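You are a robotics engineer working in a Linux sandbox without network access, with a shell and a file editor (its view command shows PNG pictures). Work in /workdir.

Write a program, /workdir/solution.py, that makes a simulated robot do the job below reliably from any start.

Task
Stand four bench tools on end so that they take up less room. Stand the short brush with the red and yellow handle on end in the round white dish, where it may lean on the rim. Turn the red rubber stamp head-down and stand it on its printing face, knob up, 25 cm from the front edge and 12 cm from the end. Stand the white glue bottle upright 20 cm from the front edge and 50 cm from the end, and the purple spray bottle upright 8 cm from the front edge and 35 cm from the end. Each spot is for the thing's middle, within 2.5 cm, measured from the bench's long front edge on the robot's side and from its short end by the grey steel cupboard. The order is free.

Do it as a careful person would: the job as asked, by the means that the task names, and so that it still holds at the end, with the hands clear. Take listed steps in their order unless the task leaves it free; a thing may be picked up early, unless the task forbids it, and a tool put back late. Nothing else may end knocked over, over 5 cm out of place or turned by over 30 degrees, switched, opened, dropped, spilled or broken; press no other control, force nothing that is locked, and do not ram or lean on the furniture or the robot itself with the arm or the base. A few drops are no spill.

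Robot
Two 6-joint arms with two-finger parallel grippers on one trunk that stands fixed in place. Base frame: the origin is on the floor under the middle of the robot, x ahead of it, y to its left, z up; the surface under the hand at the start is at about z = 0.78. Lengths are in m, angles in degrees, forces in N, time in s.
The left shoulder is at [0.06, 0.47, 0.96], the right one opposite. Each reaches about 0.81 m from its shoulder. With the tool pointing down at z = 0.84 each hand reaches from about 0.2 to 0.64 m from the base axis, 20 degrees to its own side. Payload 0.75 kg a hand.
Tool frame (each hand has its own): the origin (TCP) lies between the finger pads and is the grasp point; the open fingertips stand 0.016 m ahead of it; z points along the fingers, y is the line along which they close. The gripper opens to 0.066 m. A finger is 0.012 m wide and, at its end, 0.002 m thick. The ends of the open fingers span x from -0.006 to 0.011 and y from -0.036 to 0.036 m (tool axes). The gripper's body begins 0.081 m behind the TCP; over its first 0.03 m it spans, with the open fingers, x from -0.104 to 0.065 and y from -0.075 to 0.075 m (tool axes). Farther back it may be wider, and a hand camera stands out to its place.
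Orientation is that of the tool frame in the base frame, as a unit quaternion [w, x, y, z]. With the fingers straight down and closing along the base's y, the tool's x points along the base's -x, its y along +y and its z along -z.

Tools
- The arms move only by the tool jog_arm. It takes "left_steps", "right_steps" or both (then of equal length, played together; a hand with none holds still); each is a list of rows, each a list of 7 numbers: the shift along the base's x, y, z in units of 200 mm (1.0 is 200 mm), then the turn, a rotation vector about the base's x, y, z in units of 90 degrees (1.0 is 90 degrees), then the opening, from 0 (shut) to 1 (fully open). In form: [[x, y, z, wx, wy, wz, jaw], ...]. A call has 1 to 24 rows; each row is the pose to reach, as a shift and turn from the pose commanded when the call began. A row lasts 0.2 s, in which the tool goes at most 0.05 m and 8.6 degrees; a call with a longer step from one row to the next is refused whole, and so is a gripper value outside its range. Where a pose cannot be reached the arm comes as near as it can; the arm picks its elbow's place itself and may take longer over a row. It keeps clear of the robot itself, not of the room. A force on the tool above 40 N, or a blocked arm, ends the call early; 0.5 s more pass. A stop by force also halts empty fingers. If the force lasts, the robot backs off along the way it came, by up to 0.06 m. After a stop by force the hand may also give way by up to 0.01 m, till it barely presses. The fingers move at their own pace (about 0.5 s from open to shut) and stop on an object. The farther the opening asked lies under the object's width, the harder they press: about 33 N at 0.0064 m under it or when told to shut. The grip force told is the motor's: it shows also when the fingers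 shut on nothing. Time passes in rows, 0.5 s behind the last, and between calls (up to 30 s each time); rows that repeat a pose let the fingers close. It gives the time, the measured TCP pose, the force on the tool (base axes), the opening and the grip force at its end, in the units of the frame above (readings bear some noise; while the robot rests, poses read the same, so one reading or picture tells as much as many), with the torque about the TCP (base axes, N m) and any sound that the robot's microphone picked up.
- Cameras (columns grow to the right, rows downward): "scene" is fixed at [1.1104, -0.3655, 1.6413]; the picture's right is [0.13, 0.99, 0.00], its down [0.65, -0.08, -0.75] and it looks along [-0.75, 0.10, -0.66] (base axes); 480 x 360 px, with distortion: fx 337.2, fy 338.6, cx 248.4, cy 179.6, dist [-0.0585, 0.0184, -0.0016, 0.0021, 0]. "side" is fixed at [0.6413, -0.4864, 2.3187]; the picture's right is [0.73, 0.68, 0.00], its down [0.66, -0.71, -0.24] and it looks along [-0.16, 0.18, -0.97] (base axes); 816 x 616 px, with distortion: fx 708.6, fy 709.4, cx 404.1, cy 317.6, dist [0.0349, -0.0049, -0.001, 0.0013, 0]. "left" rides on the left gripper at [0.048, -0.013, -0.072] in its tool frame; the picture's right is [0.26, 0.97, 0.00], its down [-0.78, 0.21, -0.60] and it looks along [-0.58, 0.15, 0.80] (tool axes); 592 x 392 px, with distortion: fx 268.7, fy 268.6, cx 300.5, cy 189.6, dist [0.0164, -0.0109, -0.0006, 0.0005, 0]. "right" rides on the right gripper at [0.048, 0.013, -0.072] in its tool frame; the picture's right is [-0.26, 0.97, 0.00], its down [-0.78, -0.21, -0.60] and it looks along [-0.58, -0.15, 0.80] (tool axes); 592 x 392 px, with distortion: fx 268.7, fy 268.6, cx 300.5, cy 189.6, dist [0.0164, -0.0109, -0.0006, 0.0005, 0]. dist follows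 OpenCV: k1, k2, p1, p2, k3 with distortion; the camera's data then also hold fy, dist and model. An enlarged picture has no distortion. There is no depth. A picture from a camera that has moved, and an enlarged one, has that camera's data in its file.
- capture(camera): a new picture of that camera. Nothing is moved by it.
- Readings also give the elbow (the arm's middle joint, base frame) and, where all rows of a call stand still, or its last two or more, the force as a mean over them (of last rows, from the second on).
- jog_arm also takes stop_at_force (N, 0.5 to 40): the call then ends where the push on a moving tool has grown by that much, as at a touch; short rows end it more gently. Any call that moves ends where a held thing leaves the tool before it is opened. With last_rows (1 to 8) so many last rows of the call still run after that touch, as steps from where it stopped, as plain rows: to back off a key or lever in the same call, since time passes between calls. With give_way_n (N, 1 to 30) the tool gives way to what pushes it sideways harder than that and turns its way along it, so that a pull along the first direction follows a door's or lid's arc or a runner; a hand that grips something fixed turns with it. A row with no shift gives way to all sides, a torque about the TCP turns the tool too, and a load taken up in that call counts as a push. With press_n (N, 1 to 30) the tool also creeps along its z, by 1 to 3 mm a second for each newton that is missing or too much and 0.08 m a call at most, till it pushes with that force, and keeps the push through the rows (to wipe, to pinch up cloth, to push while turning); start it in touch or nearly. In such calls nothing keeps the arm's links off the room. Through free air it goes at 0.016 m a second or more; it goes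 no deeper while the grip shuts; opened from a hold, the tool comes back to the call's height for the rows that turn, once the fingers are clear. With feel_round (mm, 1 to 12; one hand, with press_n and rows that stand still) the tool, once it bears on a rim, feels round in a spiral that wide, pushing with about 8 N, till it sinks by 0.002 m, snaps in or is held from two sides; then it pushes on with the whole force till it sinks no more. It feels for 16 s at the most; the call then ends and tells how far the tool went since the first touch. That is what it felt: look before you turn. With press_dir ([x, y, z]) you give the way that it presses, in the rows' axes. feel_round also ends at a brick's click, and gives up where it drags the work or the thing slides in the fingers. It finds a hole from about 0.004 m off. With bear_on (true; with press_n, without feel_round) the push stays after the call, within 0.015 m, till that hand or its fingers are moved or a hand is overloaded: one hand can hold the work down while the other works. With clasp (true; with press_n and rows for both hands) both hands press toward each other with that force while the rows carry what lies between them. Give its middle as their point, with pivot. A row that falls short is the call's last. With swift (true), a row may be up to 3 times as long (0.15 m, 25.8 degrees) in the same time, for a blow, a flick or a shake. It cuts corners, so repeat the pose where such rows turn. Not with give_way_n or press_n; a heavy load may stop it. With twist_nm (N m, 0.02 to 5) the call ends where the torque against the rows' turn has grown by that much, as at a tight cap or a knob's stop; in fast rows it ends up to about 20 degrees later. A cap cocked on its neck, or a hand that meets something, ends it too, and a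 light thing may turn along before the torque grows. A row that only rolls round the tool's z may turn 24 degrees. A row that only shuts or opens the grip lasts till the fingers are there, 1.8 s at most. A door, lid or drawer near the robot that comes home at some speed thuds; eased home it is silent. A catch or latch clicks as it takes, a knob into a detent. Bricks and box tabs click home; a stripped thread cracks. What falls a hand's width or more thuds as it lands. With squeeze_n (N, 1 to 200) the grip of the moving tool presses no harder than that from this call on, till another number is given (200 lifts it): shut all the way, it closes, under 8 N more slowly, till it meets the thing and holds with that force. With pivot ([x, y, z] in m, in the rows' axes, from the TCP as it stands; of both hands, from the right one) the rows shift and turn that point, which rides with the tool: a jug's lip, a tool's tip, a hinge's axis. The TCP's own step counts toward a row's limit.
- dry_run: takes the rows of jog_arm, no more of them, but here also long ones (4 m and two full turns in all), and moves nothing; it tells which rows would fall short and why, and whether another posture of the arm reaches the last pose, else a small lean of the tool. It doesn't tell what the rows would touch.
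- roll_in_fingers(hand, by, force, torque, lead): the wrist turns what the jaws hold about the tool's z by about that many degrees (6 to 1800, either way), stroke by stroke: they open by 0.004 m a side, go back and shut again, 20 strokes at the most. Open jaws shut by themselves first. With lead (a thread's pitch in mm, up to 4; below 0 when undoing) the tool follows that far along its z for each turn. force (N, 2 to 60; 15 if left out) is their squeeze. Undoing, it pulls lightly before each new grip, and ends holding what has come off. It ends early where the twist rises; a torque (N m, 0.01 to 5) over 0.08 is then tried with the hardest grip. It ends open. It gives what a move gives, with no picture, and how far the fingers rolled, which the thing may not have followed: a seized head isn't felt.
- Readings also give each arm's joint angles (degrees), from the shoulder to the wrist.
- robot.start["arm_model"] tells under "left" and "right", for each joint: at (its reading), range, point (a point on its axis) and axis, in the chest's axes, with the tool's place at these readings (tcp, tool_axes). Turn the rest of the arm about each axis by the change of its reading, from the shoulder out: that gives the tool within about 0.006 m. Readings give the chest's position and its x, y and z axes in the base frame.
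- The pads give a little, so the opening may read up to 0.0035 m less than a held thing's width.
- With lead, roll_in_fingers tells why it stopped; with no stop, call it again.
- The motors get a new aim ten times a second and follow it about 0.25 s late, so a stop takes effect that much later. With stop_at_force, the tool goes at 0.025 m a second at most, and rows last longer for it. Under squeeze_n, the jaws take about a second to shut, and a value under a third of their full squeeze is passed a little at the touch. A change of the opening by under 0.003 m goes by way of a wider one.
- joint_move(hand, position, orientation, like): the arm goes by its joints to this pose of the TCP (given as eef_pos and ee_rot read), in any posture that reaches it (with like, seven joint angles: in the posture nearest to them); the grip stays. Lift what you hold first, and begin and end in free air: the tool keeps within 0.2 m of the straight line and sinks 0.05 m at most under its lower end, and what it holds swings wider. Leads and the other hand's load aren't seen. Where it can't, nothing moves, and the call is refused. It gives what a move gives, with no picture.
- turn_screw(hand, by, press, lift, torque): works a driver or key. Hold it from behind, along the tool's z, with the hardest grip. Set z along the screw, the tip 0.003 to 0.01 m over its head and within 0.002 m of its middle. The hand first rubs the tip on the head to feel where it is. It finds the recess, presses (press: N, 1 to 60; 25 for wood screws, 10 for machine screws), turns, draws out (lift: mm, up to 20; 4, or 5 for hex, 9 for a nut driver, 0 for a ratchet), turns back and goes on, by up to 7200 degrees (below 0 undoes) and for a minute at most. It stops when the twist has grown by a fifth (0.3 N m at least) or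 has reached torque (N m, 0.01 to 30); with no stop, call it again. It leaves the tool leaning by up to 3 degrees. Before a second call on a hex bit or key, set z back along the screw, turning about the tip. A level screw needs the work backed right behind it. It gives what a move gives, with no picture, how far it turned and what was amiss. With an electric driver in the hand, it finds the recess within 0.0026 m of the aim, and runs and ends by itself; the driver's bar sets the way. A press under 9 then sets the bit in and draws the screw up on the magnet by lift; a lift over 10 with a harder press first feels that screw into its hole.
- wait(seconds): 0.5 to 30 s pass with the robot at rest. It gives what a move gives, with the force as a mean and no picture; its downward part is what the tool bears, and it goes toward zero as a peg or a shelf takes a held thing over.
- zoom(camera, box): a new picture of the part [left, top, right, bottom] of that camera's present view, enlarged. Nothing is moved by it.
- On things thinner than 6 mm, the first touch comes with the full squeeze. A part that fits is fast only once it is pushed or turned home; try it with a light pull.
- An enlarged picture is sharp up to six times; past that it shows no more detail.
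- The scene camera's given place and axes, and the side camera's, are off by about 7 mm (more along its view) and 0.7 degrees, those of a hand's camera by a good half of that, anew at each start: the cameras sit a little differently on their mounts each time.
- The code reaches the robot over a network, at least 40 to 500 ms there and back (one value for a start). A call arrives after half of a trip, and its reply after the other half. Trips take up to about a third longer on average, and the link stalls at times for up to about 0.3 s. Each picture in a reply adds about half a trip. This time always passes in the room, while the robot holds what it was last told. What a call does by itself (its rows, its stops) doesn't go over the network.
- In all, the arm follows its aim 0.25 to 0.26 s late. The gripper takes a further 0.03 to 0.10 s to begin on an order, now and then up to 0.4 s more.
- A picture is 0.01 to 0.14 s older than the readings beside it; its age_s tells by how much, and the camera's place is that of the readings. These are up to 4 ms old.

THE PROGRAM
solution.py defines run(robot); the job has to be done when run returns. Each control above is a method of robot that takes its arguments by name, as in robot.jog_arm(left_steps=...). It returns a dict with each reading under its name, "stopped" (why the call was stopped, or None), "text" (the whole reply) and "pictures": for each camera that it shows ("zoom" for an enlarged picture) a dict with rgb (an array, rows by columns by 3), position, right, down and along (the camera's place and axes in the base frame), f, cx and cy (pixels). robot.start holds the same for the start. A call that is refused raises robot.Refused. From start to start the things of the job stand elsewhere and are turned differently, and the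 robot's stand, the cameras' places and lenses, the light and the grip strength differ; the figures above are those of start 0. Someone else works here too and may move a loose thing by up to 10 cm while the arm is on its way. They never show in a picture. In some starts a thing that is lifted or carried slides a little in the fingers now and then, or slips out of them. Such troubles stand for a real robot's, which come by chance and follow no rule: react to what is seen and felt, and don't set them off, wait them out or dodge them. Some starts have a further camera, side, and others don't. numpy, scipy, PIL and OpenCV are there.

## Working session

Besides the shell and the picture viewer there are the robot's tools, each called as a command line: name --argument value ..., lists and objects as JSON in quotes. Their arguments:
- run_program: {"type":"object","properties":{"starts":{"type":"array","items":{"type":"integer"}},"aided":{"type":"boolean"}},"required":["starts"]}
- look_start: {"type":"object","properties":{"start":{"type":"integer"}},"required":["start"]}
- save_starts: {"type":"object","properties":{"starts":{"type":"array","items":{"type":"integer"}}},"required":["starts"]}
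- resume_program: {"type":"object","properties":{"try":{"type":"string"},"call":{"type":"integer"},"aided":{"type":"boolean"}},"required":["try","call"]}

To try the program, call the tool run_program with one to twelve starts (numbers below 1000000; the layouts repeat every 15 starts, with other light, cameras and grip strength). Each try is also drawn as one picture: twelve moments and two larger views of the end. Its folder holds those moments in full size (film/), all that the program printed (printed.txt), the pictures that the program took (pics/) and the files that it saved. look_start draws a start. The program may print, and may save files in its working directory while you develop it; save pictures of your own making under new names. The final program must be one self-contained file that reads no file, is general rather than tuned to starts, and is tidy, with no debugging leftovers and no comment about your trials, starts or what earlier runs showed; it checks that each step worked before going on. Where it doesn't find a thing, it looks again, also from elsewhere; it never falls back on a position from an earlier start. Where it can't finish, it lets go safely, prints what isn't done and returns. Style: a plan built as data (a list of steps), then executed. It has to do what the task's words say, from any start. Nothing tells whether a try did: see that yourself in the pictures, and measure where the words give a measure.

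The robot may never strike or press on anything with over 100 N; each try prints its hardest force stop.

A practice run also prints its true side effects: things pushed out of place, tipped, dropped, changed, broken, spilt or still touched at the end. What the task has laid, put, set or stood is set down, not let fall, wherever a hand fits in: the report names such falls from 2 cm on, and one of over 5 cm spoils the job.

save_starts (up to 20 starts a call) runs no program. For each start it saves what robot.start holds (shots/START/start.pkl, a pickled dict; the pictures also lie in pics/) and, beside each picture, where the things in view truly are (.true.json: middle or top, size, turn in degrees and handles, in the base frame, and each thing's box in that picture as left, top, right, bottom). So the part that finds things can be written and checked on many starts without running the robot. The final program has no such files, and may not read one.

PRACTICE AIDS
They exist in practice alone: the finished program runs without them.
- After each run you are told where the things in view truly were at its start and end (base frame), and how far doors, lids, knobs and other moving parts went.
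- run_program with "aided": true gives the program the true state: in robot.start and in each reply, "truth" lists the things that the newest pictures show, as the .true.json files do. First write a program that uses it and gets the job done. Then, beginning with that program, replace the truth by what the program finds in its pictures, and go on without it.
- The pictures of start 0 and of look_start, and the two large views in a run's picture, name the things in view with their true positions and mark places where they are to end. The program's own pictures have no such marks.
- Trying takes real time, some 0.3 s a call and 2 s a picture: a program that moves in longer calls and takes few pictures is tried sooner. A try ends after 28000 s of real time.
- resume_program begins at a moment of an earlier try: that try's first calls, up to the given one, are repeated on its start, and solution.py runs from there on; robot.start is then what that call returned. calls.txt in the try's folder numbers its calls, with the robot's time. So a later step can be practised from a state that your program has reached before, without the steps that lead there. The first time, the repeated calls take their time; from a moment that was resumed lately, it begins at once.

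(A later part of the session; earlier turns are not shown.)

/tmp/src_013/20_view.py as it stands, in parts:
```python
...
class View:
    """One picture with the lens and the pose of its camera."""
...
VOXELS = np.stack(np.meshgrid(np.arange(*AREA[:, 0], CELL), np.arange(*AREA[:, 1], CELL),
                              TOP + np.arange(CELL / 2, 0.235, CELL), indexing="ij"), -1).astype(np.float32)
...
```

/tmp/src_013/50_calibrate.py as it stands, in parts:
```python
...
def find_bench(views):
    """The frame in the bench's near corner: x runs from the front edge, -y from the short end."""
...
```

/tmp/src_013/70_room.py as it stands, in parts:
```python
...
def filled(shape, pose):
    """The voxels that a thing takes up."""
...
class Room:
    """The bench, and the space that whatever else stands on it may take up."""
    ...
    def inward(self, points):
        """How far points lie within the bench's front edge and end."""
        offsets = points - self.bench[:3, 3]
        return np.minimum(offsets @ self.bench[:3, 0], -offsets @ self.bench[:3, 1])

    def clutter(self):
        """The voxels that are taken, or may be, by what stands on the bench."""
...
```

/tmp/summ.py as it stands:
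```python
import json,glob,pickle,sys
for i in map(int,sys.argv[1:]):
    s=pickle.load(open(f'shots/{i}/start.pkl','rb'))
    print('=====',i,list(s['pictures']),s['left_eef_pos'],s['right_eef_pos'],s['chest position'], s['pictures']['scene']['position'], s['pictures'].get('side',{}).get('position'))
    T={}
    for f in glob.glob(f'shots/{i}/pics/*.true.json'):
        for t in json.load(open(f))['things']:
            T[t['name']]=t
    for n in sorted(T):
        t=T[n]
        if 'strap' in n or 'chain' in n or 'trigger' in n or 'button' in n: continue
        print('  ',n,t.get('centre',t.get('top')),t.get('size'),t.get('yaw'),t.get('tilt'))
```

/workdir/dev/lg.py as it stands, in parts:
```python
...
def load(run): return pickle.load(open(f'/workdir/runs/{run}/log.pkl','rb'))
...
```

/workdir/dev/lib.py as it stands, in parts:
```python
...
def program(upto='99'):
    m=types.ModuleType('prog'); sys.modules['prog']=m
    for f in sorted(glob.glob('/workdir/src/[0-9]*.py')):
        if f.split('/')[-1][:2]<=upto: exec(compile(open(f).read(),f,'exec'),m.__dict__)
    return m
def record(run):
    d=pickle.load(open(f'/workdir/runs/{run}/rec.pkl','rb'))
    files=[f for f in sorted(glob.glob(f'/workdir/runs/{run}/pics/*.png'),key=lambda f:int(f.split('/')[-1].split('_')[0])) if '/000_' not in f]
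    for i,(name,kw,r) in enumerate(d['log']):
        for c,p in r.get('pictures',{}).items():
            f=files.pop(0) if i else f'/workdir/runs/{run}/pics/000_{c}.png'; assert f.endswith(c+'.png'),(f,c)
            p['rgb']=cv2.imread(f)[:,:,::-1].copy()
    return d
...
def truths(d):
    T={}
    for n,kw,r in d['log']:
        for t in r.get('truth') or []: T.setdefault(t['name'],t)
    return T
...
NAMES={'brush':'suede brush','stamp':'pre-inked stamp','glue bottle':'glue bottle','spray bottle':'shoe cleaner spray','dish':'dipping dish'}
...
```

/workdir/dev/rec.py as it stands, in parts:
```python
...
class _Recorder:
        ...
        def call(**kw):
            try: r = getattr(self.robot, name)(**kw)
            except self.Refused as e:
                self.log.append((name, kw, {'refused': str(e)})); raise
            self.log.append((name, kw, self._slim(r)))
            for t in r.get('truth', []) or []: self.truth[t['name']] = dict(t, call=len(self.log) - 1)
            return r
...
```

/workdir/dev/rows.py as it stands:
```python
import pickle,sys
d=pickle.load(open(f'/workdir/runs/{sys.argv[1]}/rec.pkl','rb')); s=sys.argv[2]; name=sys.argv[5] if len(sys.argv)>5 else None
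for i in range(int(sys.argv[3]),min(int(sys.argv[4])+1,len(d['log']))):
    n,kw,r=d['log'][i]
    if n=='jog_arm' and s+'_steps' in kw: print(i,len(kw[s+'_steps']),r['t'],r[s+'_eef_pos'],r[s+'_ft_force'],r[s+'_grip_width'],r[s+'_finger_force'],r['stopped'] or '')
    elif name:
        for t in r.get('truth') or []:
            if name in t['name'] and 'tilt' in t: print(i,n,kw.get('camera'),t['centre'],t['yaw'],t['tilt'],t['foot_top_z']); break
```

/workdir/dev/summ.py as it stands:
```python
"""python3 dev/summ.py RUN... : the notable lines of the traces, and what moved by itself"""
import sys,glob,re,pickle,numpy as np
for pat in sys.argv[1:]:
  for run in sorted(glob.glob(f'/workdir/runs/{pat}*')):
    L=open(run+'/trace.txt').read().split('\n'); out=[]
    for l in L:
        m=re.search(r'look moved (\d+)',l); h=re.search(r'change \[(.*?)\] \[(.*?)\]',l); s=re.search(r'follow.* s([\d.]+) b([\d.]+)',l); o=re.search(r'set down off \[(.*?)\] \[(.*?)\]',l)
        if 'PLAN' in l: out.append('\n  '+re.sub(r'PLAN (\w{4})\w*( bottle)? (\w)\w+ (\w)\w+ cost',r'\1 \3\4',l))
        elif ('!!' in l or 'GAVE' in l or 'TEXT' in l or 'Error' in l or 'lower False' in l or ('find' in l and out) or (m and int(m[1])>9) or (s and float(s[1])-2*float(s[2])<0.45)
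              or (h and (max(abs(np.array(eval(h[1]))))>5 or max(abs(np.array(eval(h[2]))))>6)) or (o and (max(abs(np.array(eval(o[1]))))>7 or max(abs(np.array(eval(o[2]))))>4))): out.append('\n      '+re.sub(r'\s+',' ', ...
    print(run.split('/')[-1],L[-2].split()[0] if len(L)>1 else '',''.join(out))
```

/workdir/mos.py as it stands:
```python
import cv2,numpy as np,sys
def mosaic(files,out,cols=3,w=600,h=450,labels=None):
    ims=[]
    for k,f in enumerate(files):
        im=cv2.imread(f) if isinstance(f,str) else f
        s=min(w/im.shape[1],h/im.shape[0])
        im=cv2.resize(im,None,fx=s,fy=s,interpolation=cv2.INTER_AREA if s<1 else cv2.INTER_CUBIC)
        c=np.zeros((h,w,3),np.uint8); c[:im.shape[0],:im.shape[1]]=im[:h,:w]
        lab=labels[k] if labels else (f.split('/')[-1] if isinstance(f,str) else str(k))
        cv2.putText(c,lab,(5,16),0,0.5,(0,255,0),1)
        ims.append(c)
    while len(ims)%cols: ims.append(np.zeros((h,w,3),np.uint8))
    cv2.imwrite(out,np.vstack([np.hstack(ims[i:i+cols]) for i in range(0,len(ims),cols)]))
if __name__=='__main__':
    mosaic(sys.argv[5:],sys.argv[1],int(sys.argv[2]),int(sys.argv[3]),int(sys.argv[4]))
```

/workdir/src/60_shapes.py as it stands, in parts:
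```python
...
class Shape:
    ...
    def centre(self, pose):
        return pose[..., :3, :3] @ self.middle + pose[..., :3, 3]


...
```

run_program --starts '[1,2,3,4,5,6]' --aided true

```text
start 1: the program ran to its end; ended at 421 s after 308 calls; force stops 0; side effects: none; picture: runs/014_start1/film.png
truly, at the start (base frame, m): suede brush middle [0.264, -0.076, 0.79], turned 129.0 degrees; dip dish top [0.426, -0.022, 0.788], turned -81.0 degrees; shoe cleaner spray middle [0.294, 0.185, 0.892], turned 0.0 degrees; bench end top [0.37, 0.11, 0.78], turned -90.0 degrees; pre-inked stamp middle [0.516, 0.121, 0.795], turned -91.0 degrees; glue bottle middle [0.339, -0.175, 0.867], turned -176.0 degrees; packing strip top [0.34, -0.47, 0.78], turned -90.0 degrees; shoe cleaner spray trigger middle [0.263, 0.185, 0.96], turned to -0.0 degrees (shut 0.0, open 20.0); solid toe form middle [0.326, 0.12, 0.796], turned -90.0 degrees; dipping dish middle [0.426, -0.022, 0.803], turned -81.0 degrees; short end of the ankle strap middle [0.511, -0.179, 0.866]; parcel scale tare button middle [0.514, -0.07, 0.799], slid to -0.0 (shut 0.0, open 0.002); short end of the ankle strap middle [0.512, -0.268, 0.866]; heat dial middle [0.638, 0.235, 0.84], turned to -45.0 degrees (shut -45.0, open 45.0); ankle strap middle [0.548, -0.212, 0.843]; blower switch middle [0.64, 0.16, 0.836], turned to -12.0 degrees (shut -12.0, open 12.0)
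truly, at the end (base frame, m): suede brush middle [0.442, -0.023, 0.854], turned -12.0 degrees; dip dish top [0.426, -0.022, 0.788], turned -81.0 degrees; shoe cleaner spray middle [0.282, 0.003, 0.892], turned -32.0 degrees; bench end top [0.37, 0.11, 0.78], turned -90.0 degrees; pre-inked stamp middle [0.456, 0.226, 0.816], turned -91.0 degrees; glue bottle middle [0.403, -0.147, 0.867], turned -171.0 degrees; packing strip top [0.34, -0.47, 0.78], turned -90.0 degrees
truly, parts that move: shoe cleaner spray trigger turns from 0 (shut) to 20 (open) degrees: -0 at the start, -0 to -0 on the way, -0 at the end; parcel scale tare button slides from 0 (shut) to 2 (open) mm: -0 at the start, -0 to -0 on the way, -0 at the end; heat dial turns from -45 (shut) to 45 (open) degrees: -45 at the start, -45 to -45 on the way, -45 at the end; blower switch turns from -12 (shut) to 12 (open) degrees: -12 at the start, -12 to -12 on the way, -12 at the end; silver left shoe ankle chain turns from -70 (shut) to 70 (open) degrees: 0 at the start, 0 to 0 on the way, 0 at the end; blower head turns from -30 (shut) to 25 (open) degrees: -0 at the start, -0 to 6.2 on the way, 6.2 at the end; silver right shoe ankle chain turns from -70 (shut) to 70 (open) degrees: 0 at the start, 0 to 0 on the way, 0 at the end; print key slides from 0 (shut) to 2 (open) mm: -0 at the start, -0 to -0 on the way, -0 at the end

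start 2: the program ran to its end; ended at 498 s after 291 calls; force stops 0; side effects: none; picture: runs/014_start2/film.png
truly, at the start (base frame, m): suede brush middle [0.302, 0.003, 0.79], turned 68.0 degrees; dip dish top [0.403, 0.007, 0.788], turned -1.0 degrees; shoe cleaner spray middle [0.273, 0.123, 0.892], turned 0.0 degrees; bench end top [0.37, 0.11, 0.78], turned -90.0 degrees; pre-inked stamp middle [0.516, 0.121, 0.795], turned -91.0 degrees; glue bottle middle [0.339, -0.362, 0.867], turned -50.0 degrees; packing strip top [0.34, -0.47, 0.78], turned -90.0 degrees; shoe cleaner spray trigger middle [0.242, 0.123, 0.96], turned to -0.0 degrees (shut 0.0, open 20.0); short end of the ankle strap middle [0.511, -0.179, 0.866]; solid toe form middle [0.392, 0.118, 0.796], turned -89.0 degrees; dipping dish middle [0.403, 0.007, 0.803], turned -1.0 degrees; short end of the ankle strap middle [0.512, -0.268, 0.866]; ankle strap middle [0.548, -0.212, 0.843]; parcel scale tare button middle [0.514, -0.07, 0.799], slid to -0.0 (shut 0.0, open 0.002); silver left shoe ankle chain middle [0.569, -0.219, 0.827], turned to 0.0 degrees (shut -70.0, open 70.0); ankle strap middle [0.544, -0.304, 0.841]
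truly, at the end (base frame, m): suede brush middle [0.404, 0.02, 0.854], turned 92.0 degrees; dip dish top [0.403, 0.007, 0.788], turned -1.0 degrees; shoe cleaner spray middle [0.277, -0.001, 0.892], turned 74.0 degrees; bench end top [0.37, 0.11, 0.78], turned -90.0 degrees; pre-inked stamp middle [0.456, 0.225, 0.816], turned -62.0 degrees; glue bottle middle [0.406, -0.153, 0.867], turned -68.0 degrees; packing strip top [0.34, -0.47, 0.78], turned -90.0 degrees
truly, parts that move: shoe cleaner spray trigger turns from 0 (shut) to 20 (open) degrees: -0 at the start, -0 to -0 on the way, -0 at the end; parcel scale tare button slides from 0 (shut) to 2 (open) mm: -0 at the start, -0 to -0 on the way, -0 at the end; silver left shoe ankle chain turns from -70 (shut) to 70 (open) degrees: 0 at the start, 0 to 0 on the way, 0 at the end; silver right shoe ankle chain turns from -70 (shut) to 70 (open) degrees: 0 at the start, 0 to 0 on the way, 0 at the end; blower switch turns from -12 (shut) to 12 (open) degrees: -12 at the start, -12 to -12 on the way, -12 at the end; blower head turns from -30 (shut) to 25 (open) degrees: -0 at the start, -0 to -0 on the way, -0 at the end; heat dial turns from -45 (shut) to 45 (open) degrees: -45 at the start, -45 to -45 on the way, -45 at the end; print key slides from 0 (shut) to 2 (open) mm: -0 at the start, -0 to -0 on the way, -0 at the end
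Setback: stopped in row 1 (right hand): the held thing left the tool; the commanded pose is now the measured one

start 3: the program ran to its end; ended at 590 s after 344 calls; force stops 0; side effects: none; picture: runs/014_start3/film.png
truly, at the start (base frame, m): suede brush middle [0.307, -0.001, 0.79], turned -88.0 degrees; dip dish top [0.417, -0.033, 0.788], turned -91.0 degrees; shoe cleaner spray middle [0.28, 0.138, 0.892], turned 0.0 degrees; bench end top [0.37, 0.11, 0.78], turned -90.0 degrees; pre-inked stamp middle [0.516, 0.121, 0.795], turned -91.0 degrees; glue bottle middle [0.331, -0.309, 0.867], turned -67.0 degrees; packing strip top [0.34, -0.47, 0.78], turned -90.0 degrees; shoe cleaner spray trigger middle [0.249, 0.138, 0.96], turned to -0.0 degrees (shut 0.0, open 20.0); solid toe form middle [0.392, 0.107, 0.796], turned -84.0 degrees; short end of the ankle strap middle [0.511, -0.179, 0.866]; dipping dish middle [0.417, -0.033, 0.803], turned -91.0 degrees; short end of the ankle strap middle [0.512, -0.268, 0.866]; ankle strap middle [0.548, -0.212, 0.843]; parcel scale tare button middle [0.514, -0.07, 0.799], slid to -0.0 (shut 0.0, open 0.002); silver left shoe ankle chain middle [0.569, -0.219, 0.827], turned to 0.0 degrees (shut -70.0, open 70.0); ankle strap middle [0.544, -0.304, 0.841]
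truly, at the end (base frame, m): suede brush middle [0.432, -0.022, 0.854], turned 35.0 degrees; dip dish top [0.417, -0.033, 0.788], turned -91.0 degrees; shoe cleaner spray middle [0.284, -0.002, 0.892], turned 73.0 degrees; bench end top [0.37, 0.11, 0.78], turned -90.0 degrees; pre-inked stamp middle [0.455, 0.23, 0.816], turned -62.0 degrees; glue bottle middle [0.406, -0.147, 0.867], turned -82.0 degrees; packing strip top [0.34, -0.47, 0.78], turned -90.0 degrees
truly, parts that move: shoe cleaner spray trigger turns from 0 (shut) to 20 (open) degrees: -0 at the start, -0 to -0 on the way, -0 at the end; parcel scale tare button slides from 0 (shut) to 2 (open) mm: -0 at the start, -0 to -0 on the way, -0 at the end; silver left shoe ankle chain turns from -70 (shut) to 70 (open) degrees: 0 at the start, 0 to 0 on the way, 0 at the end; silver right shoe ankle chain turns from -70 (shut) to 70 (open) degrees: 0 at the start, 0 to 0 on the way, 0 at the end; blower head turns from -30 (shut) to 25 (open) degrees: -0 at the start, -0 to -0 on the way, -0 at the end; blower switch turns from -12 (shut) to 12 (open) degrees: -12 at the start, -12 to -12 on the way, -12 at the end; heat dial turns from -45 (shut) to 45 (open) degrees: -45 at the start, -45 to -45 on the way, -45 at the end; print key slides from 0 (shut) to 2 (open) mm: -0 at the start, -0 to -0 on the way, -0 at the end
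Setback: the stamp is not to be seen in the hand

start 4: the program ran to its end; ended at 410 s after 269 calls; force stops 0; side effects: none; picture: runs/014_start4/film.png
truly, at the start (base frame, m): suede brush middle [0.258, 0.046, 0.79], turned -33.0 degrees; dip dish top [0.415, -0.03, 0.788], turned -114.0 degrees; shoe cleaner spray middle [0.291, 0.227, 0.892], turned 0.0 degrees; bench end top [0.37, 0.11, 0.78], turned -90.0 degrees; pre-inked stamp middle [0.516, 0.121, 0.795], turned -91.0 degrees; glue bottle middle [0.333, -0.3, 0.867], turned 104.0 degrees; packing strip top [0.34, -0.47, 0.78], turned -90.0 degrees; shoe cleaner spray trigger middle [0.26, 0.227, 0.96], turned to -0.0 degrees (shut 0.0, open 20.0); dipping dish middle [0.415, -0.03, 0.803], turned -114.0 degrees; solid toe form middle [0.326, 0.12, 0.796], turned -90.0 degrees; short end of the ankle strap middle [0.511, -0.179, 0.866]; parcel scale tare button middle [0.514, -0.07, 0.799], slid to -0.0 (shut 0.0, open 0.002); short end of the ankle strap middle [0.512, -0.268, 0.866]; ankle strap middle [0.548, -0.212, 0.843]; silver left shoe ankle chain middle [0.569, -0.219, 0.827], turned to 0.0 degrees (shut -70.0, open 70.0); left party shoe middle [0.611, -0.185, 0.834], turned -86.0 degrees
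truly, at the end (base frame, m): suede brush middle [0.43, -0.027, 0.854], turned 4.0 degrees; dip dish top [0.415, -0.03, 0.788], turned -114.0 degrees; shoe cleaner spray middle [0.284, 0.001, 0.892], turned -46.0 degrees; bench end top [0.37, 0.11, 0.78], turned -90.0 degrees; pre-inked stamp middle [0.453, 0.227, 0.816], turned -61.0 degrees; glue bottle middle [0.407, -0.152, 0.867], turned 139.0 degrees; packing strip top [0.34, -0.47, 0.78], turned -90.0 degrees
truly, parts that move: shoe cleaner spray trigger turns from 0 (shut) to 20 (open) degrees: -0 at the start, -0 to -0 on the way, -0 at the end; parcel scale tare button slides from 0 (shut) to 2 (open) mm: -0 at the start, -0 to -0 on the way, -0 at the end; silver left shoe ankle chain turns from -70 (shut) to 70 (open) degrees: 0 at the start, 0 to 0 on the way, 0 at the end; blower switch turns from -12 (shut) to 12 (open) degrees: -12 at the start, -12 to -12 on the way, -12 at the end; blower head turns from -30 (shut) to 25 (open) degrees: -0 at the start, -0 to -0 on the way, -0 at the end; heat dial turns from -45 (shut) to 45 (open) degrees: -45 at the start, -45 to -45 on the way, -45 at the end; silver right shoe ankle chain turns from -70 (shut) to 70 (open) degrees: 0 at the start, 0 to 0 on the way, 0 at the end; print key slides from 0 (shut) to 2 (open) mm: -0 at the start, -0 to -0 on the way, -0 at the end

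start 5: the program ran to its end; ended at 470 s after 274 calls; force stops 0; side effects: none; picture: runs/014_start5/film.png
truly, at the start (base frame, m): suede brush middle [0.242, 0.006, 0.79], turned -100.0 degrees; dip dish top [0.411, 0.005, 0.788], turned 92.0 degrees; shoe cleaner spray middle [0.285, 0.279, 0.892], turned 0.0 degrees; bench end top [0.37, 0.11, 0.78], turned -90.0 degrees; pre-inked stamp middle [0.516, 0.121, 0.795], turned -91.0 degrees; glue bottle middle [0.325, -0.194, 0.867], turned -137.0 degrees; packing strip top [0.34, -0.47, 0.78], turned -90.0 degrees; shoe cleaner spray trigger middle [0.254, 0.279, 0.96], turned to -0.0 degrees (shut 0.0, open 20.0); short end of the ankle strap middle [0.511, -0.179, 0.866]; solid toe form middle [0.326, 0.12, 0.796], turned -90.0 degrees; dipping dish middle [0.411, 0.005, 0.803], turned 92.0 degrees; parcel scale tare button middle [0.514, -0.07, 0.799], slid to -0.0 (shut 0.0, open 0.002); short end of the ankle strap middle [0.512, -0.267, 0.866]; ankle strap middle [0.548, -0.212, 0.843]; silver left shoe ankle chain middle [0.569, -0.219, 0.827], turned to 0.0 degrees (shut -70.0, open 70.0); left party shoe middle [0.611, -0.185, 0.834], turned -86.0 degrees
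truly, at the end (base frame, m): suede brush middle [0.425, 0.005, 0.854], turned 12.0 degrees; dip dish top [0.411, 0.005, 0.788], turned 92.0 degrees; shoe cleaner spray middle [0.279, 0.0, 0.892], turned 30.0 degrees; bench end top [0.37, 0.11, 0.78], turned -90.0 degrees; pre-inked stamp middle [0.454, 0.229, 0.816], turned -60.0 degrees; glue bottle middle [0.398, -0.15, 0.867], turned -126.0 degrees; packing strip top [0.34, -0.47, 0.78], turned -90.0 degrees
truly, parts that move: shoe cleaner spray trigger turns from 0 (shut) to 20 (open) degrees: -0 at the start, -0 to -0 on the way, -0 at the end; parcel scale tare button slides from 0 (shut) to 2 (open) mm: -0 at the start, -0 to -0 on the way, -0 at the end; silver left shoe ankle chain turns from -70 (shut) to 70 (open) degrees: 0 at the start, 0 to 0 on the way, 0 at the end; silver right shoe ankle chain turns from -70 (shut) to 70 (open) degrees: 0 at the start, 0 to 0 on the way, 0 at the end; blower head turns from -30 (shut) to 25 (open) degrees: -0 at the start, -0 to -0 on the way, -0 at the end; blower switch turns from -12 (shut) to 12 (open) degrees: -12 at the start, -12 to -12 on the way, -12 at the end; heat dial turns from -45 (shut) to 45 (open) degrees: -45 at the start, -45 to -45 on the way, -45 at the end; blower fan turns from 0 (shut) to 360 (open) degrees: 0 at the start, 0 to 0 on the way, 0 at the end

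start 6: the program ran to its end; ended at 428 s after 267 calls; force stops 0; side effects: none; picture: runs/014_start6/film.png
truly, at the start (base frame, m): suede brush middle [0.301, 0.018, 0.79], turned 41.0 degrees; dip dish top [0.475, 0.045, 0.788], turned 12.0 degrees; shoe cleaner spray middle [0.334, 0.363, 0.892], turned 0.0 degrees; bench end top [0.42, 0.16, 0.78], turned -90.0 degrees; pre-inked stamp middle [0.566, 0.171, 0.795], turned -91.0 degrees; glue bottle middle [0.374, -0.143, 0.867], turned 92.0 degrees; packing strip top [0.39, -0.42, 0.78], turned -90.0 degrees; shoe cleaner spray trigger middle [0.303, 0.363, 0.96], turned to -0.0 degrees (shut 0.0, open 20.0); short end of the ankle strap middle [0.561, -0.129, 0.866]; dipping dish middle [0.475, 0.045, 0.803], turned 12.0 degrees; solid toe form middle [0.376, 0.17, 0.796], turned -90.0 degrees; short end of the ankle strap middle [0.562, -0.217, 0.866]; parcel scale tare button middle [0.564, -0.02, 0.799], slid to -0.0 (shut 0.0, open 0.002); ankle strap middle [0.598, -0.162, 0.843]; silver left shoe ankle chain middle [0.619, -0.169, 0.827], turned to 0.0 degrees (shut -70.0, open 70.0); left party shoe middle [0.661, -0.135, 0.834], turned -86.0 degrees
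truly, at the end (base frame, m): suede brush middle [0.49, 0.048, 0.854], turned 13.0 degrees; dip dish top [0.475, 0.045, 0.788], turned 12.0 degrees; shoe cleaner spray middle [0.338, 0.051, 0.892], turned -60.0 degrees; bench end top [0.42, 0.16, 0.78], turned -90.0 degrees; pre-inked stamp middle [0.506, 0.277, 0.816], turned -60.0 degrees; glue bottle middle [0.449, -0.1, 0.867], turned 108.0 degrees; packing strip top [0.39, -0.42, 0.78], turned -90.0 degrees; lid of the front GOLD EU 36 box middle [0.339, -0.898, 0.938], turned -89.0 degrees
truly, parts that move: shoe cleaner spray trigger turns from 0 (shut) to 20 (open) degrees: -0 at the start, -0 to -0 on the way, -0 at the end; parcel scale tare button slides from 0 (shut) to 2 (open) mm: -0 at the start, -0 to -0 on the way, -0 at the end; silver left shoe ankle chain turns from -70 (shut) to 70 (open) degrees: 0 at the start, 0 to 0 on the way, 0 at the end; blower switch turns from -12 (shut) to 12 (open) degrees: -12 at the start, -12 to -12 on the way, -12 at the end; heat dial turns from -45 (shut) to 45 (open) degrees: -45 at the start, -45 to -45 on the way, -45 at the end; blower head turns from -30 (shut) to 25 (open) degrees: -0 at the start, -0 to -0 on the way, -0 at the end; silver right shoe ankle chain turns from -70 (shut) to 70 (open) degrees: 0 at the start, 0 to 0 on the way, 0 at the end; print key slides from 0 (shut) to 2 (open) mm: -0 at the start, -0 to -0 on the way, -0 at the end
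```

```bash
cd /workdir; python3 dev/summ.py 014
```

```text
014_start1 #308 
  #43 brus rs 7.1 at [0,5,43] tilt 75
  #87 brus rf 0.9 at [0,5,99] tilt 75
  #133 glue rf 0.1 at [0,0,144] tilt 0
  #169 spra lf 0.5 at [-1,0,178] tilt 10
  #207 stam ls 8.2 at [0,2,60] tilt 100
  #256 stam lf 2.2 at [0,2,61] tilt 60
014_start2 #291 
  #44 brus rf 3.2 at [0,4,114] tilt 65
      #62 !! send Trouble('stopped in row 1 (right hand): the held thing left the tool; the commanded pose is now the measured one')
      #64 GAVE UP
      #64 !! perform Trouble('stopped in row 1 (right hand): the held thing left the tool; the commanded pose is now the measured one')
  #66 brus rf 3.1 at [0,4,114] tilt 65
  #114 glue rf 0.4 at [0,0,144] tilt 0
      #132 in hand e46 s0.54 b0.03 change [0,0,-11] [0,0,0] c[347,-361,876] tilt 1 | err [7,1,8] true tilt 1 foot 0 w28.4
      #137 in hand e79 s0.95 b0.01 change [0,0,-7] [0,1,-1] c[409,-145,871] tilt 1 | err [4,2,1] true tilt 2 foot 1 w28.4
  #149 spra lf 1.4 at [0,0,178] tilt 0
  #188 stam ls 8.6 at [0,-2,60] tilt 100
  #238 stam lf 1.3 at [0,-2,61] tilt 60
014_start3 #344 
  #44 brus rs 5.3 at [0,5,95] tilt 95
  #86 brus rf 1.6 at [0,5,99] tilt 75
  #137 glue rf 0.3 at [0,0,144] tilt 0
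  #176 spra lf 0.4 at [0,0,178] tilt 0
  #217 stam ls 9.4 at [0,2,60] tilt 100
      #243 !! look_in_hand Trouble('the stamp is not to be seen in the hand')
      #249 GAVE UP
      #249 !! perform Trouble('the stamp is not to be seen in the hand')
  #251 stam ls 9.1 at [0,2,60] tilt 100
  #296 stam lf 1.1 at [0,2,61] tilt 60
014_start4 #269 
  #44 brus rf 6.4 at [0,5,85] tilt 85
  #96 glue rf 0.3 at [0,0,144] tilt 0
  #131 spra lf 0.5 at [-1,0,178] tilt 10
  #171 stam ls 9.0 at [0,2,60] tilt 100
  #218 stam lf 1.2 at [0,2,61] tilt 60
014_start5 #274 
  #44 brus lf 3.5 at [0,4,100] tilt 65
  #96 glue rf 0.2 at [0,0,144] tilt 0
  #135 spra lf 0.5 at [0,0,178] tilt 0
  #177 stam ls 8.4 at [0,-2,60] tilt 100
  #224 stam lf 1.1 at [0,-2,61] tilt 60
014_start6 #267 
  #43 brus rf 0.8 at [0,5,99] tilt 75
  #90 glue rf 0.4 at [0,0,144] tilt 0
  #127 spra lf 0.5 at [-1,0,178] tilt 10
  #169 stam ls 9.6 at [0,2,59] tilt 110
  #217 stam lf 1.2 at [0,2,61] tilt 60
```

```bash
cd /workdir; cat > dev/pics.py <<'E'
"""python3 dev/pics.py RUN cols w h call... -> v/a.png ; RUN:call also allowed"""
import sys,glob,pickle
from mos import mosaic
def files(run):
    f=sorted(glob.glob(f'/workdir/runs/{run}/pics/*.png'),key=lambda f:int(f.split('/')[-1].split('_')[0]))
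    d=pickle.load(open(f'/workdir/runs/{run}/rec.pkl','rb')); calls=[i for i,(n,kw,r) in enumerate(d['log']) if n in('zoom','capture')]
    return dict(zip(calls,[x for x in f if '/000_' not in x]))
if __name__=='__main__':
    ims=[]; labs=[]; C={}
    for a in sys.argv[5:]:
        run,c=a.split(':') if ':' in a else (sys.argv[1],a)
        m=C.setdefault(run,files(run)); k=min(k for k in m if k>=int(c)); ims.append(m[k]); labs.append(f'{run[4:]} #{k}')
    mosaic(ims,'/workdir/v/a.png',*map(int,sys.argv[2:5]),labs)
E
sed -n '/^#256/,$p' runs/014_start1/trace.txt | grep -v "glance\|look moved" | cut -c1-150; echo; sed -n '/^#5[4-9] /p;/^#6[0-6] /p;/^#12[4-9] /p;/^#1[34][0-9] /p' runs/014_start2/trace.txt | grep -v "glance\|look moved" | cut -c1-150; python3 dev/rows.py 014_start2 right 58 66 brush; python3 dev/rows.py 014_start2 right 126 146 glue; sed -n '/^#23[0-9] /p;/^#24[0-9] /p' runs/014_start3/trace.txt | cut -c1-150;  python3 dev/rows.py 014_start3 left 236 250 stamp
```

```text
#256 review bare 0.09/0.74 0.04/0.87 0.00/0.99 0.04/0.70 0.02/0.77
#256 PLAN stamp left final cost 2.2 at [0,2,61] tilt 60
#261   travel left [23,42,67,31,77,75] off [1,-2,5]
#264   follow stamp e204 s0.90 b0.03 c[464,118,795] tilt 90 | err [0,-2,0] true tilt 90 foot 0
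#268   follow stamp e187 s0.88 b0.03 c[464,118,795] tilt 90 | err [0,-2,0] true tilt 90 foot 0
#274   lower True 2.8/4 0.1/6 96.2/6 96.1/8 96.0/12 96.0/-1 tip 2.9
#275   grasp w25.8 off [-1,2,1]
#280   in hand e153 s0.82 b0.03 change [0,-1,0] [-1,1,0] c[465,117,816] tilt 89 | err [0,-2,1] true tilt 90 foot 20 w25.8
#284   travel left [47,23,125,-107,43,144] off [0,-3,4]
#287   in hand e147 s0.83 b0.07 change [1,-1,-1] [1,-1,1] c[453,224,835] tilt 2 | err [0,-2,1] true tilt 2 foot 17 w25.8
#296   lower True 49.8/7 47.1/6 44.2/7 42.6/7 42.3/10 41.8/13 41.9/-4 tip 55.0
#296   set down off [5,-3,0] [0,-1,0]
#301   follow stamp e151 s0.88 b0.06 c[456,224,816] tilt 0 | err [0,-2,0] true tilt 0 foot 0
#303 review bare 0.09/0.72 0.04/0.89 0.00/0.99 0.04/0.70 0.05/0.80
#306   travel left [-20,-30,90,0,100,0] off [-4,3,-1]
#308 review bare 0.09/0.73 0.04/0.88 0.00/0.98 0.04/0.70 0.04/0.80

#54   follow brush e211 s0.69 b0.05 c[305,4,790] tilt 90 | err [3,1,0] true tilt 0 foot 0
#59   lower True 97.6/5 94.6/5 94.6/10 94.6/15 94.9/0 tip 5.4
#60   grasp w26.5 off [-4,1,-3]
#62 !! send Trouble('stopped in row 1 (right hand): the held thing left the tool; the commanded pose is now the measured one')
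#64 GAVE UP
#64 !! perform Trouble('stopped in row 1 (right hand): the held thing left the tool; the commanded pose is now the measured one')
#66 review bare 0.06/0.69 0.00/0.80 0.02/0.91 0.09/0.67 0.06/0.88
#66 PLAN brush right final cost 3.1 at [0,4,114] tilt 65
#125   follow glue bottle e103 s0.99 b0.00 c[345,-360,867] tilt 0 | err [6,2,0] true tilt 0 foot 0
#127   grasp w29.0 off [-1,0,0]
#132   in hand e46 s0.54 b0.03 change [0,0,-11] [0,0,0] c[347,-361,876] tilt 1 | err [7,1,8] true tilt 1 foot 0 w28.4
#134   travel right [42,25,76,0,82,-80] off [1,1,-3]
#137   in hand e79 s0.95 b0.01 change [0,0,-7] [0,1,-1] c[409,-145,871] tilt 1 | err [4,2,1] true tilt 2 foot 1 w28.4
#142   lower True 47.8/-11 48.3/-4 47.7/-2 tip 152.7
#142   set down off [1,-1,0] [0,0,0]
#147   follow glue bottle e93 s0.95 b0.00 c[410,-150,867] tilt 0 | err [4,3,0] true tilt 0 foot 0
#149 review bare 0.06/0.79 0.02/0.81 0.00/0.82 0.12/0.66 0.05/0.88
#149 PLAN spray bottle left final cost 1.4 at [0,0,178] tilt 0
58 2 155.7 [0.2884, -0.0457, 0.7946] [-7.2, -11.7, 15.0] 0.0499 0.1 
59 2 156.9 [0.2894, -0.0457, 0.7949] [1.2, 2.6, 0.4] 0.05 0.0 
60 3 158.5 [0.2898, -0.046, 0.7949] [0.6, 2.3, 1.3] 0.0265 24.9 
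61 4 160.7 [0.291, -0.0473, 0.8129] [-1.4, -3.0, -8.6] 0.0 19.6 
62 2 161.7 [0.291, -0.0475, 0.8131] [-1.1, -1.9, -1.5] 0.0 19.5 stopped in row 1 (right hand): the held thing left the tool; the commanded pose is now the measured one
63 3 163.7 [0.2908, -0.0476, 0.8131] [-2.8, -5.1, -1.2] 0.0497 0.0 
64 13 167.1 [0.2809, -0.0798, 0.8988] [6.1, 11.5, -5.0] 0.0497 0.1 
65 zoom scene [0.301, 0.002, 0.79] 70.0 0 [0.78, 0.8]
66 zoom side [0.301, 0.002, 0.79] 70.0 0 [0.78, 0.8]
126 4 257.9 [0.3391, -0.3647, 0.9244] [1.5, -0.1, 5.5] 0.0508 0.1 
127 3 259.5 [0.3391, -0.3644, 0.9241] [3.4, 0.3, 7.6] 0.029 24.9 
128 4 261.6 [0.3406, -0.3652, 0.945] [0.7, -0.5, -8.2] 0.0284 25.0 
129 3 263.0 [0.3392, -0.3653, 0.9445] [6.5, 0.5, 5.6] 0.0284 24.5 
130 capture right [0.34, -0.362, 0.868] -57.0 1 [0.78, 0.955]
131 zoom scene [0.34, -0.362, 0.868] -57.0 1 [0.78, 0.955]
132 zoom side [0.34, -0.362, 0.868] -57.0 1 [0.78, 0.955]
133 3 266.8 [0.3401, -0.3647, 0.9581] [0.3, -0.6, -11.4] 0.0284 25.0 
134 18 271.2 [0.4061, -0.1551, 0.9461] [-13.6, -12.0, -6.1] 0.0284 25.1 
135 capture right [0.405, -0.147, 0.87] -69.0 2 [0.781, 0.958]
136 zoom scene [0.405, -0.147, 0.87] -69.0 2 [0.781, 0.958]
137 zoom side [0.405, -0.147, 0.87] -69.0 2 [0.781, 0.958]
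138 3 274.2 [0.4068, -0.1563, 0.9464] [-11.4, -9.5, -3.8] 0.0284 25.4 
139 3 275.6 [0.4062, -0.1558, 0.9438] [15.6, 14.8, 0.1] 0.0284 25.0 
140 3 277.1 [0.4052, -0.158, 0.9478] [1.2, 1.1, -11.4] 0.0284 24.8 
141 2 278.3 [0.4054, -0.1572, 0.9483] [11.3, 10.2, -3.5] 0.0284 25.6 
142 2 279.5 [0.4057, -0.1572, 0.9477] [10.0, 8.1, -1.6] 0.0284 25.5 
143 3 281.9 [0.4057, -0.1574, 0.9477] [0.1, -0.6, -1.0] 0.0515 0.1 
144 14 285.5 [0.4061, -0.1557, 1.0371] [-13.1, -12.6, -7.8] 0.0515 0.1 
145 capture right [0.406, -0.153, 0.867] -68.0 0 [0.78, 0.955]
146 zoom scene [0.406, -0.153, 0.867] -68.0 0 [0.78, 0.955]
#237   lower True 6.9/2 3.5/2 2.8/4 99.3/4 98.1/5 96.1/7 96.0/10 97.4/1 tip 2.3
#238   grasp w25.4 off [4,3,1]
#241   glance no match of 13
#243 !! look_in_hand Trouble('the stamp is not to be seen in the hand')
#244   travel left [36,53,50,-3,68,-141] off [-1,-2,1]
#247   lower True 23.1/-6 23.6/-3 24.2/-2 21.7/-2 tip 26.5
#249 GAVE UP
#249 !! perform Trouble('the stamp is not to be seen in the hand')
236 2 432.9 [0.5458, 0.1248, 0.796] [-4.2, 1.7, 10.4] 0.0507 0.6 
237 2 434.2 [0.5455, 0.1249, 0.7974] [7.5, -4.1, 1.4] 0.0506 0.1 
238 3 436.0 [0.5455, 0.1249, 0.7975] [-16.8, 12.9, 0.3] 0.0254 33.3 
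239 4 437.6 [0.5429, 0.1256, 0.8079] [-1.3, 1.0, -9.0] 0.0254 33.1 
240 3 439.1 [0.5464, 0.1264, 0.8177] [26.5, -19.1, -5.3] 0.0254 32.7 
241 capture left [0.517, 0.122, 0.816] -92.0 90 [0.8, 0.831]
242 zoom scene [0.516, 0.122, 0.816] -92.0 90 [0.8, 0.831]
243 zoom side [0.516, 0.122, 0.816] -92.0 90 [0.8, 0.831]
244 2 443.2 [0.544, 0.1226, 0.8231] [0.8, -0.1, -6.4] 0.0254 33.0 
245 2 444.5 [0.5439, 0.1223, 0.8236] [9.4, -6.6, -3.0] 0.0254 32.9 
246 2 445.7 [0.5446, 0.1219, 0.8242] [3.8, -2.6, -2.1] 0.0254 32.7 
247 2 446.9 [0.5444, 0.122, 0.8217] [21.7, -15.9, -1.9] 0.0254 32.9 
248 3 448.6 [0.5444, 0.1219, 0.8219] [11.4, -8.7, -3.2] 0.0504 0.1 
249 13 452.2 [0.5268, 0.1222, 0.9045] [-0.3, 0.8, -8.1] 0.0504 0.1 
250 zoom scene [0.514, 0.118, 0.795] -92.0 90 [0.78, 0.81]
```

```bash
cd /workdir; python3 - <<'E'
import pickle,glob
d=pickle.load(open('runs/014_start1/rec.pkl','rb')); last=None
for i,(n,kw,r) in enumerate(d['log']):
    for t in r.get('truth') or []:
        if 'blower head' in t['name'] and t['now']!=last: print(i,t); last=t['now']
for i in range(0,len(d['log'])):
    for t in d['log'][i][2].get('truth') or []:
        if 'blower' in t['name'] and 'size' in t: print(t); raise SystemExit
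E
sed -n '/^#207/,/^#256/p' runs/014_start1/trace.txt | grep "travel\|PLAN"; python3 dev/pics.py 014_start1 3 590 400 213 214 215 014_start3:241 014_start3:242 014_start3:243
```

```text
11 {'name': 'blower head', 'centre': [0.728, 0.2, 0.945], 'handles': [[0.775, 0.2, 0.945]], 'moves': 'turns', 'axis': [0.0, -1.0, 0.0], 'pivot': [0.725, 0.2, 0.945], 'now': -0.0, 'shut_open': [-30.0, 25.0]}
261 {'name': 'blower head', 'centre': [0.728, 0.2, 0.945], 'handles': [[0.775, 0.2, 0.949]], 'moves': 'turns', 'axis': [0.0, -1.0, 0.0], 'pivot': [0.725, 0.2, 0.945], 'now': 4.6, 'shut_open': [-30.0, 25.0]}
262 {'name': 'blower head', 'centre': [0.728, 0.2, 0.945], 'handles': [[0.775, 0.2, 0.949]], 'moves': 'turns', 'axis': [0.0, -1.0, 0.0], 'pivot': [0.725, 0.2, 0.945], 'now': 4.7, 'shut_open': [-30.0, 25.0]}
265 {'name': 'blower head', 'centre': [0.728, 0.2, 0.945], 'handles': [[0.775, 0.2, 0.95]], 'moves': 'turns', 'axis': [0.0, -1.0, 0.0], 'pivot': [0.725, 0.2, 0.945], 'now': 6.2, 'shut_open': [-30.0, 25.0]}
{'name': 'hot-air blower', 'centre': [0.695, 0.2, 0.872], 'size': [0.17, 0.19, 0.185], 'yaw': -90.0, 'tilt': 0, 'foot_top_z': [0.78, 0.965]}
#207 PLAN stamp left stage cost 8.2 at [0,2,60] tilt 100
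#212   travel left [39,47,52,-6,74,-139] off [-3,-3,-2]
#235   travel left [43,47,64,-14,73,-69] off [2,-1,7]
```

View /workdir/v/a.png

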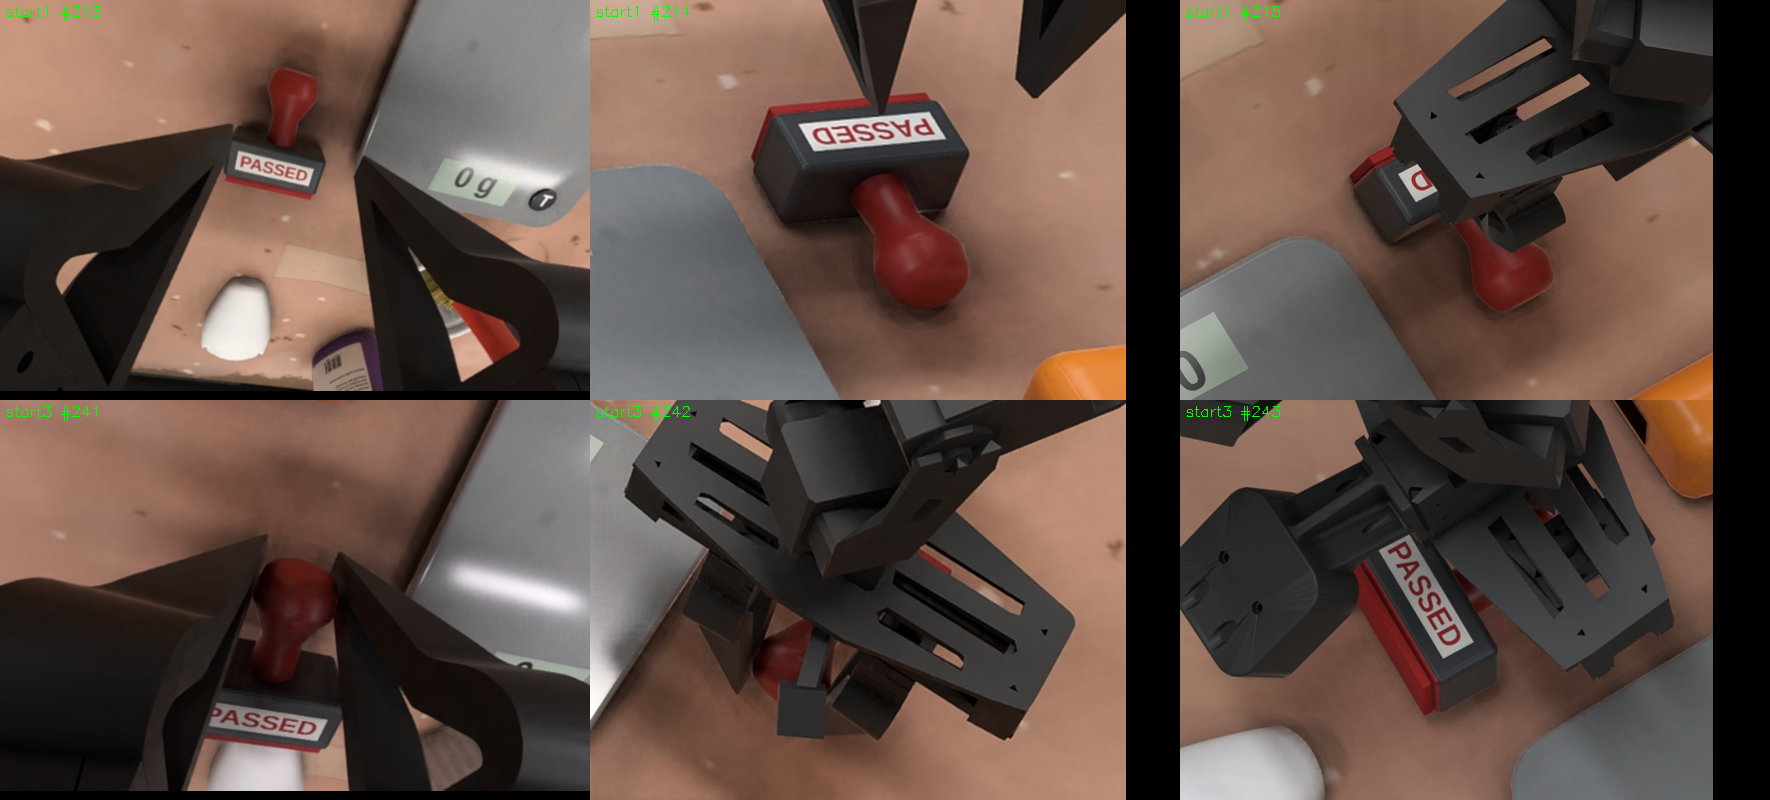

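```bash
cd /workdir; cat >> dev/lib.py <<'E'
def views_of(P,d,entry):
    out=[]
    for call,pose in entry:
        n,kw,r=d['log'][call]; v=P.View(kw['camera'],next(iter(r['pictures'].values()))); v.pose=pose; out.append(v)
    return out
def scene(P,run,side=True):
    """survey views, things and bench of a traced run"""
    d=record(run); views=[v for v in views_of(P,d,d['fits'][0][4]) if side or v.camera!='side']; c0=d['fits'][0][0]; things={}
    for sh in (P.BRUSH,P.STAMP,P.GLUE,P.SPRAY,P.DISH):
        f=[x for x in d['fits'] if x[0]==c0 and x[1]==sh.name and len(x[4])>5]; T=truths(d)[NAMES[sh.name]]['centre']
        things[sh]=min((x[3] for x in f[:2]),key=lambda p:np.linalg.norm(sh.centre(p)-T))
    return d,views,things,P.find_bench(views)
def heightmap(P,R,things,occ=None):
    occ=R.clutter() if occ is None else occ
    h=(occ*np.arange(1,occ.shape[2]+1)).max(2)*5
    im=cv2.applyColorMap(np.uint8(h/235*255),cv2.COLORMAP_TURBO); im[h==0]=0
    for sh,p in things.items(): im[P.filled(sh,p).any(2)]=(150,150,150)
    im[(R.inward(P.VOXELS[:,:,0])<0)&(h==0)]=50
    im=cv2.resize(im,None,fx=4,fy=4,interpolation=0)
    for i in range(3,h.shape[0],6):
        for j in range(3,h.shape[1],8):
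            if 0<h[i,j]<230: cv2.putText(im,str(h[i,j]),(j*4-8,i*4+4),0,0.33,(255,255,255))
    return im[140:520,140:800]
E
cat > /tmp/r4.py <<'E'
from dev.lib import *
from mos import mosaic
from scipy import ndimage
P=program('70'); ims=[]
for run,side in (('014_start1',True),('014_start6',True),('014_start2',False)):
    d,views,things,B=scene(P,run,side); R=P.Room(B,views,things); occ=R.clutter()
    ims.append(heightmap(P,R,things,occ))
    solid=ndimage.binary_opening(~R.free&(R.votes>1),np.ones((2,2,2)))
    ims.append(heightmap(P,R,things,solid|occ))
    if run=='014_start1':
        for j in (150,156,160,164): print('y',P.VOXELS[0,j,0,1]); [print(''.join('#' if occ[i,j,k] else 'o' if solid[i,j,k] else '.' if not R.free[i,j,k] else ' ' for i in range(84,130))) for k in range(45,-1,-4)]
mosaic(ims,'v/a.png',2,660,380,['']*6)
E
python3 /tmp/r4.py
```

```text
y 0.15
                .oooooooooo.ooo###############
                ..........ooooo###############
                         oooooo###############
                              o###############
                              ################
                           ###################
                        ######################
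                      ########################
                   ###########################
                ##############################
                ##############################
               ###############################
y 0.18
            ..    .ooooooo.###################
               .ooooooooooo###################
               .ooooooooooo###################
                 ..oooooooo###################
                          ####################
                         o####################
                        ######################
                     #########################
                   ###########################
                ##############################
                ##############################
                ##############################
y 0.2
    .                       .#################
                ...        #o#################
                .oooooo#####o#################
               .ooooooo#####.#################
               .ooooooo#####.#################
                       #######################
                      ########################
                      ########################
                   ###########################
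                ##############################
                ##############################
                ##############################
y 0.22
  .ooooo..oooooo.............#################
   ..ooooooooo.ooo...........#################
                            ##################
            ..  ...#.##.######################
               .ooo#o#########################
               . . # #########################
                   ###########################
                   ###########################
                   ###########################
                ##############################
                ##############################
                ##############################
```

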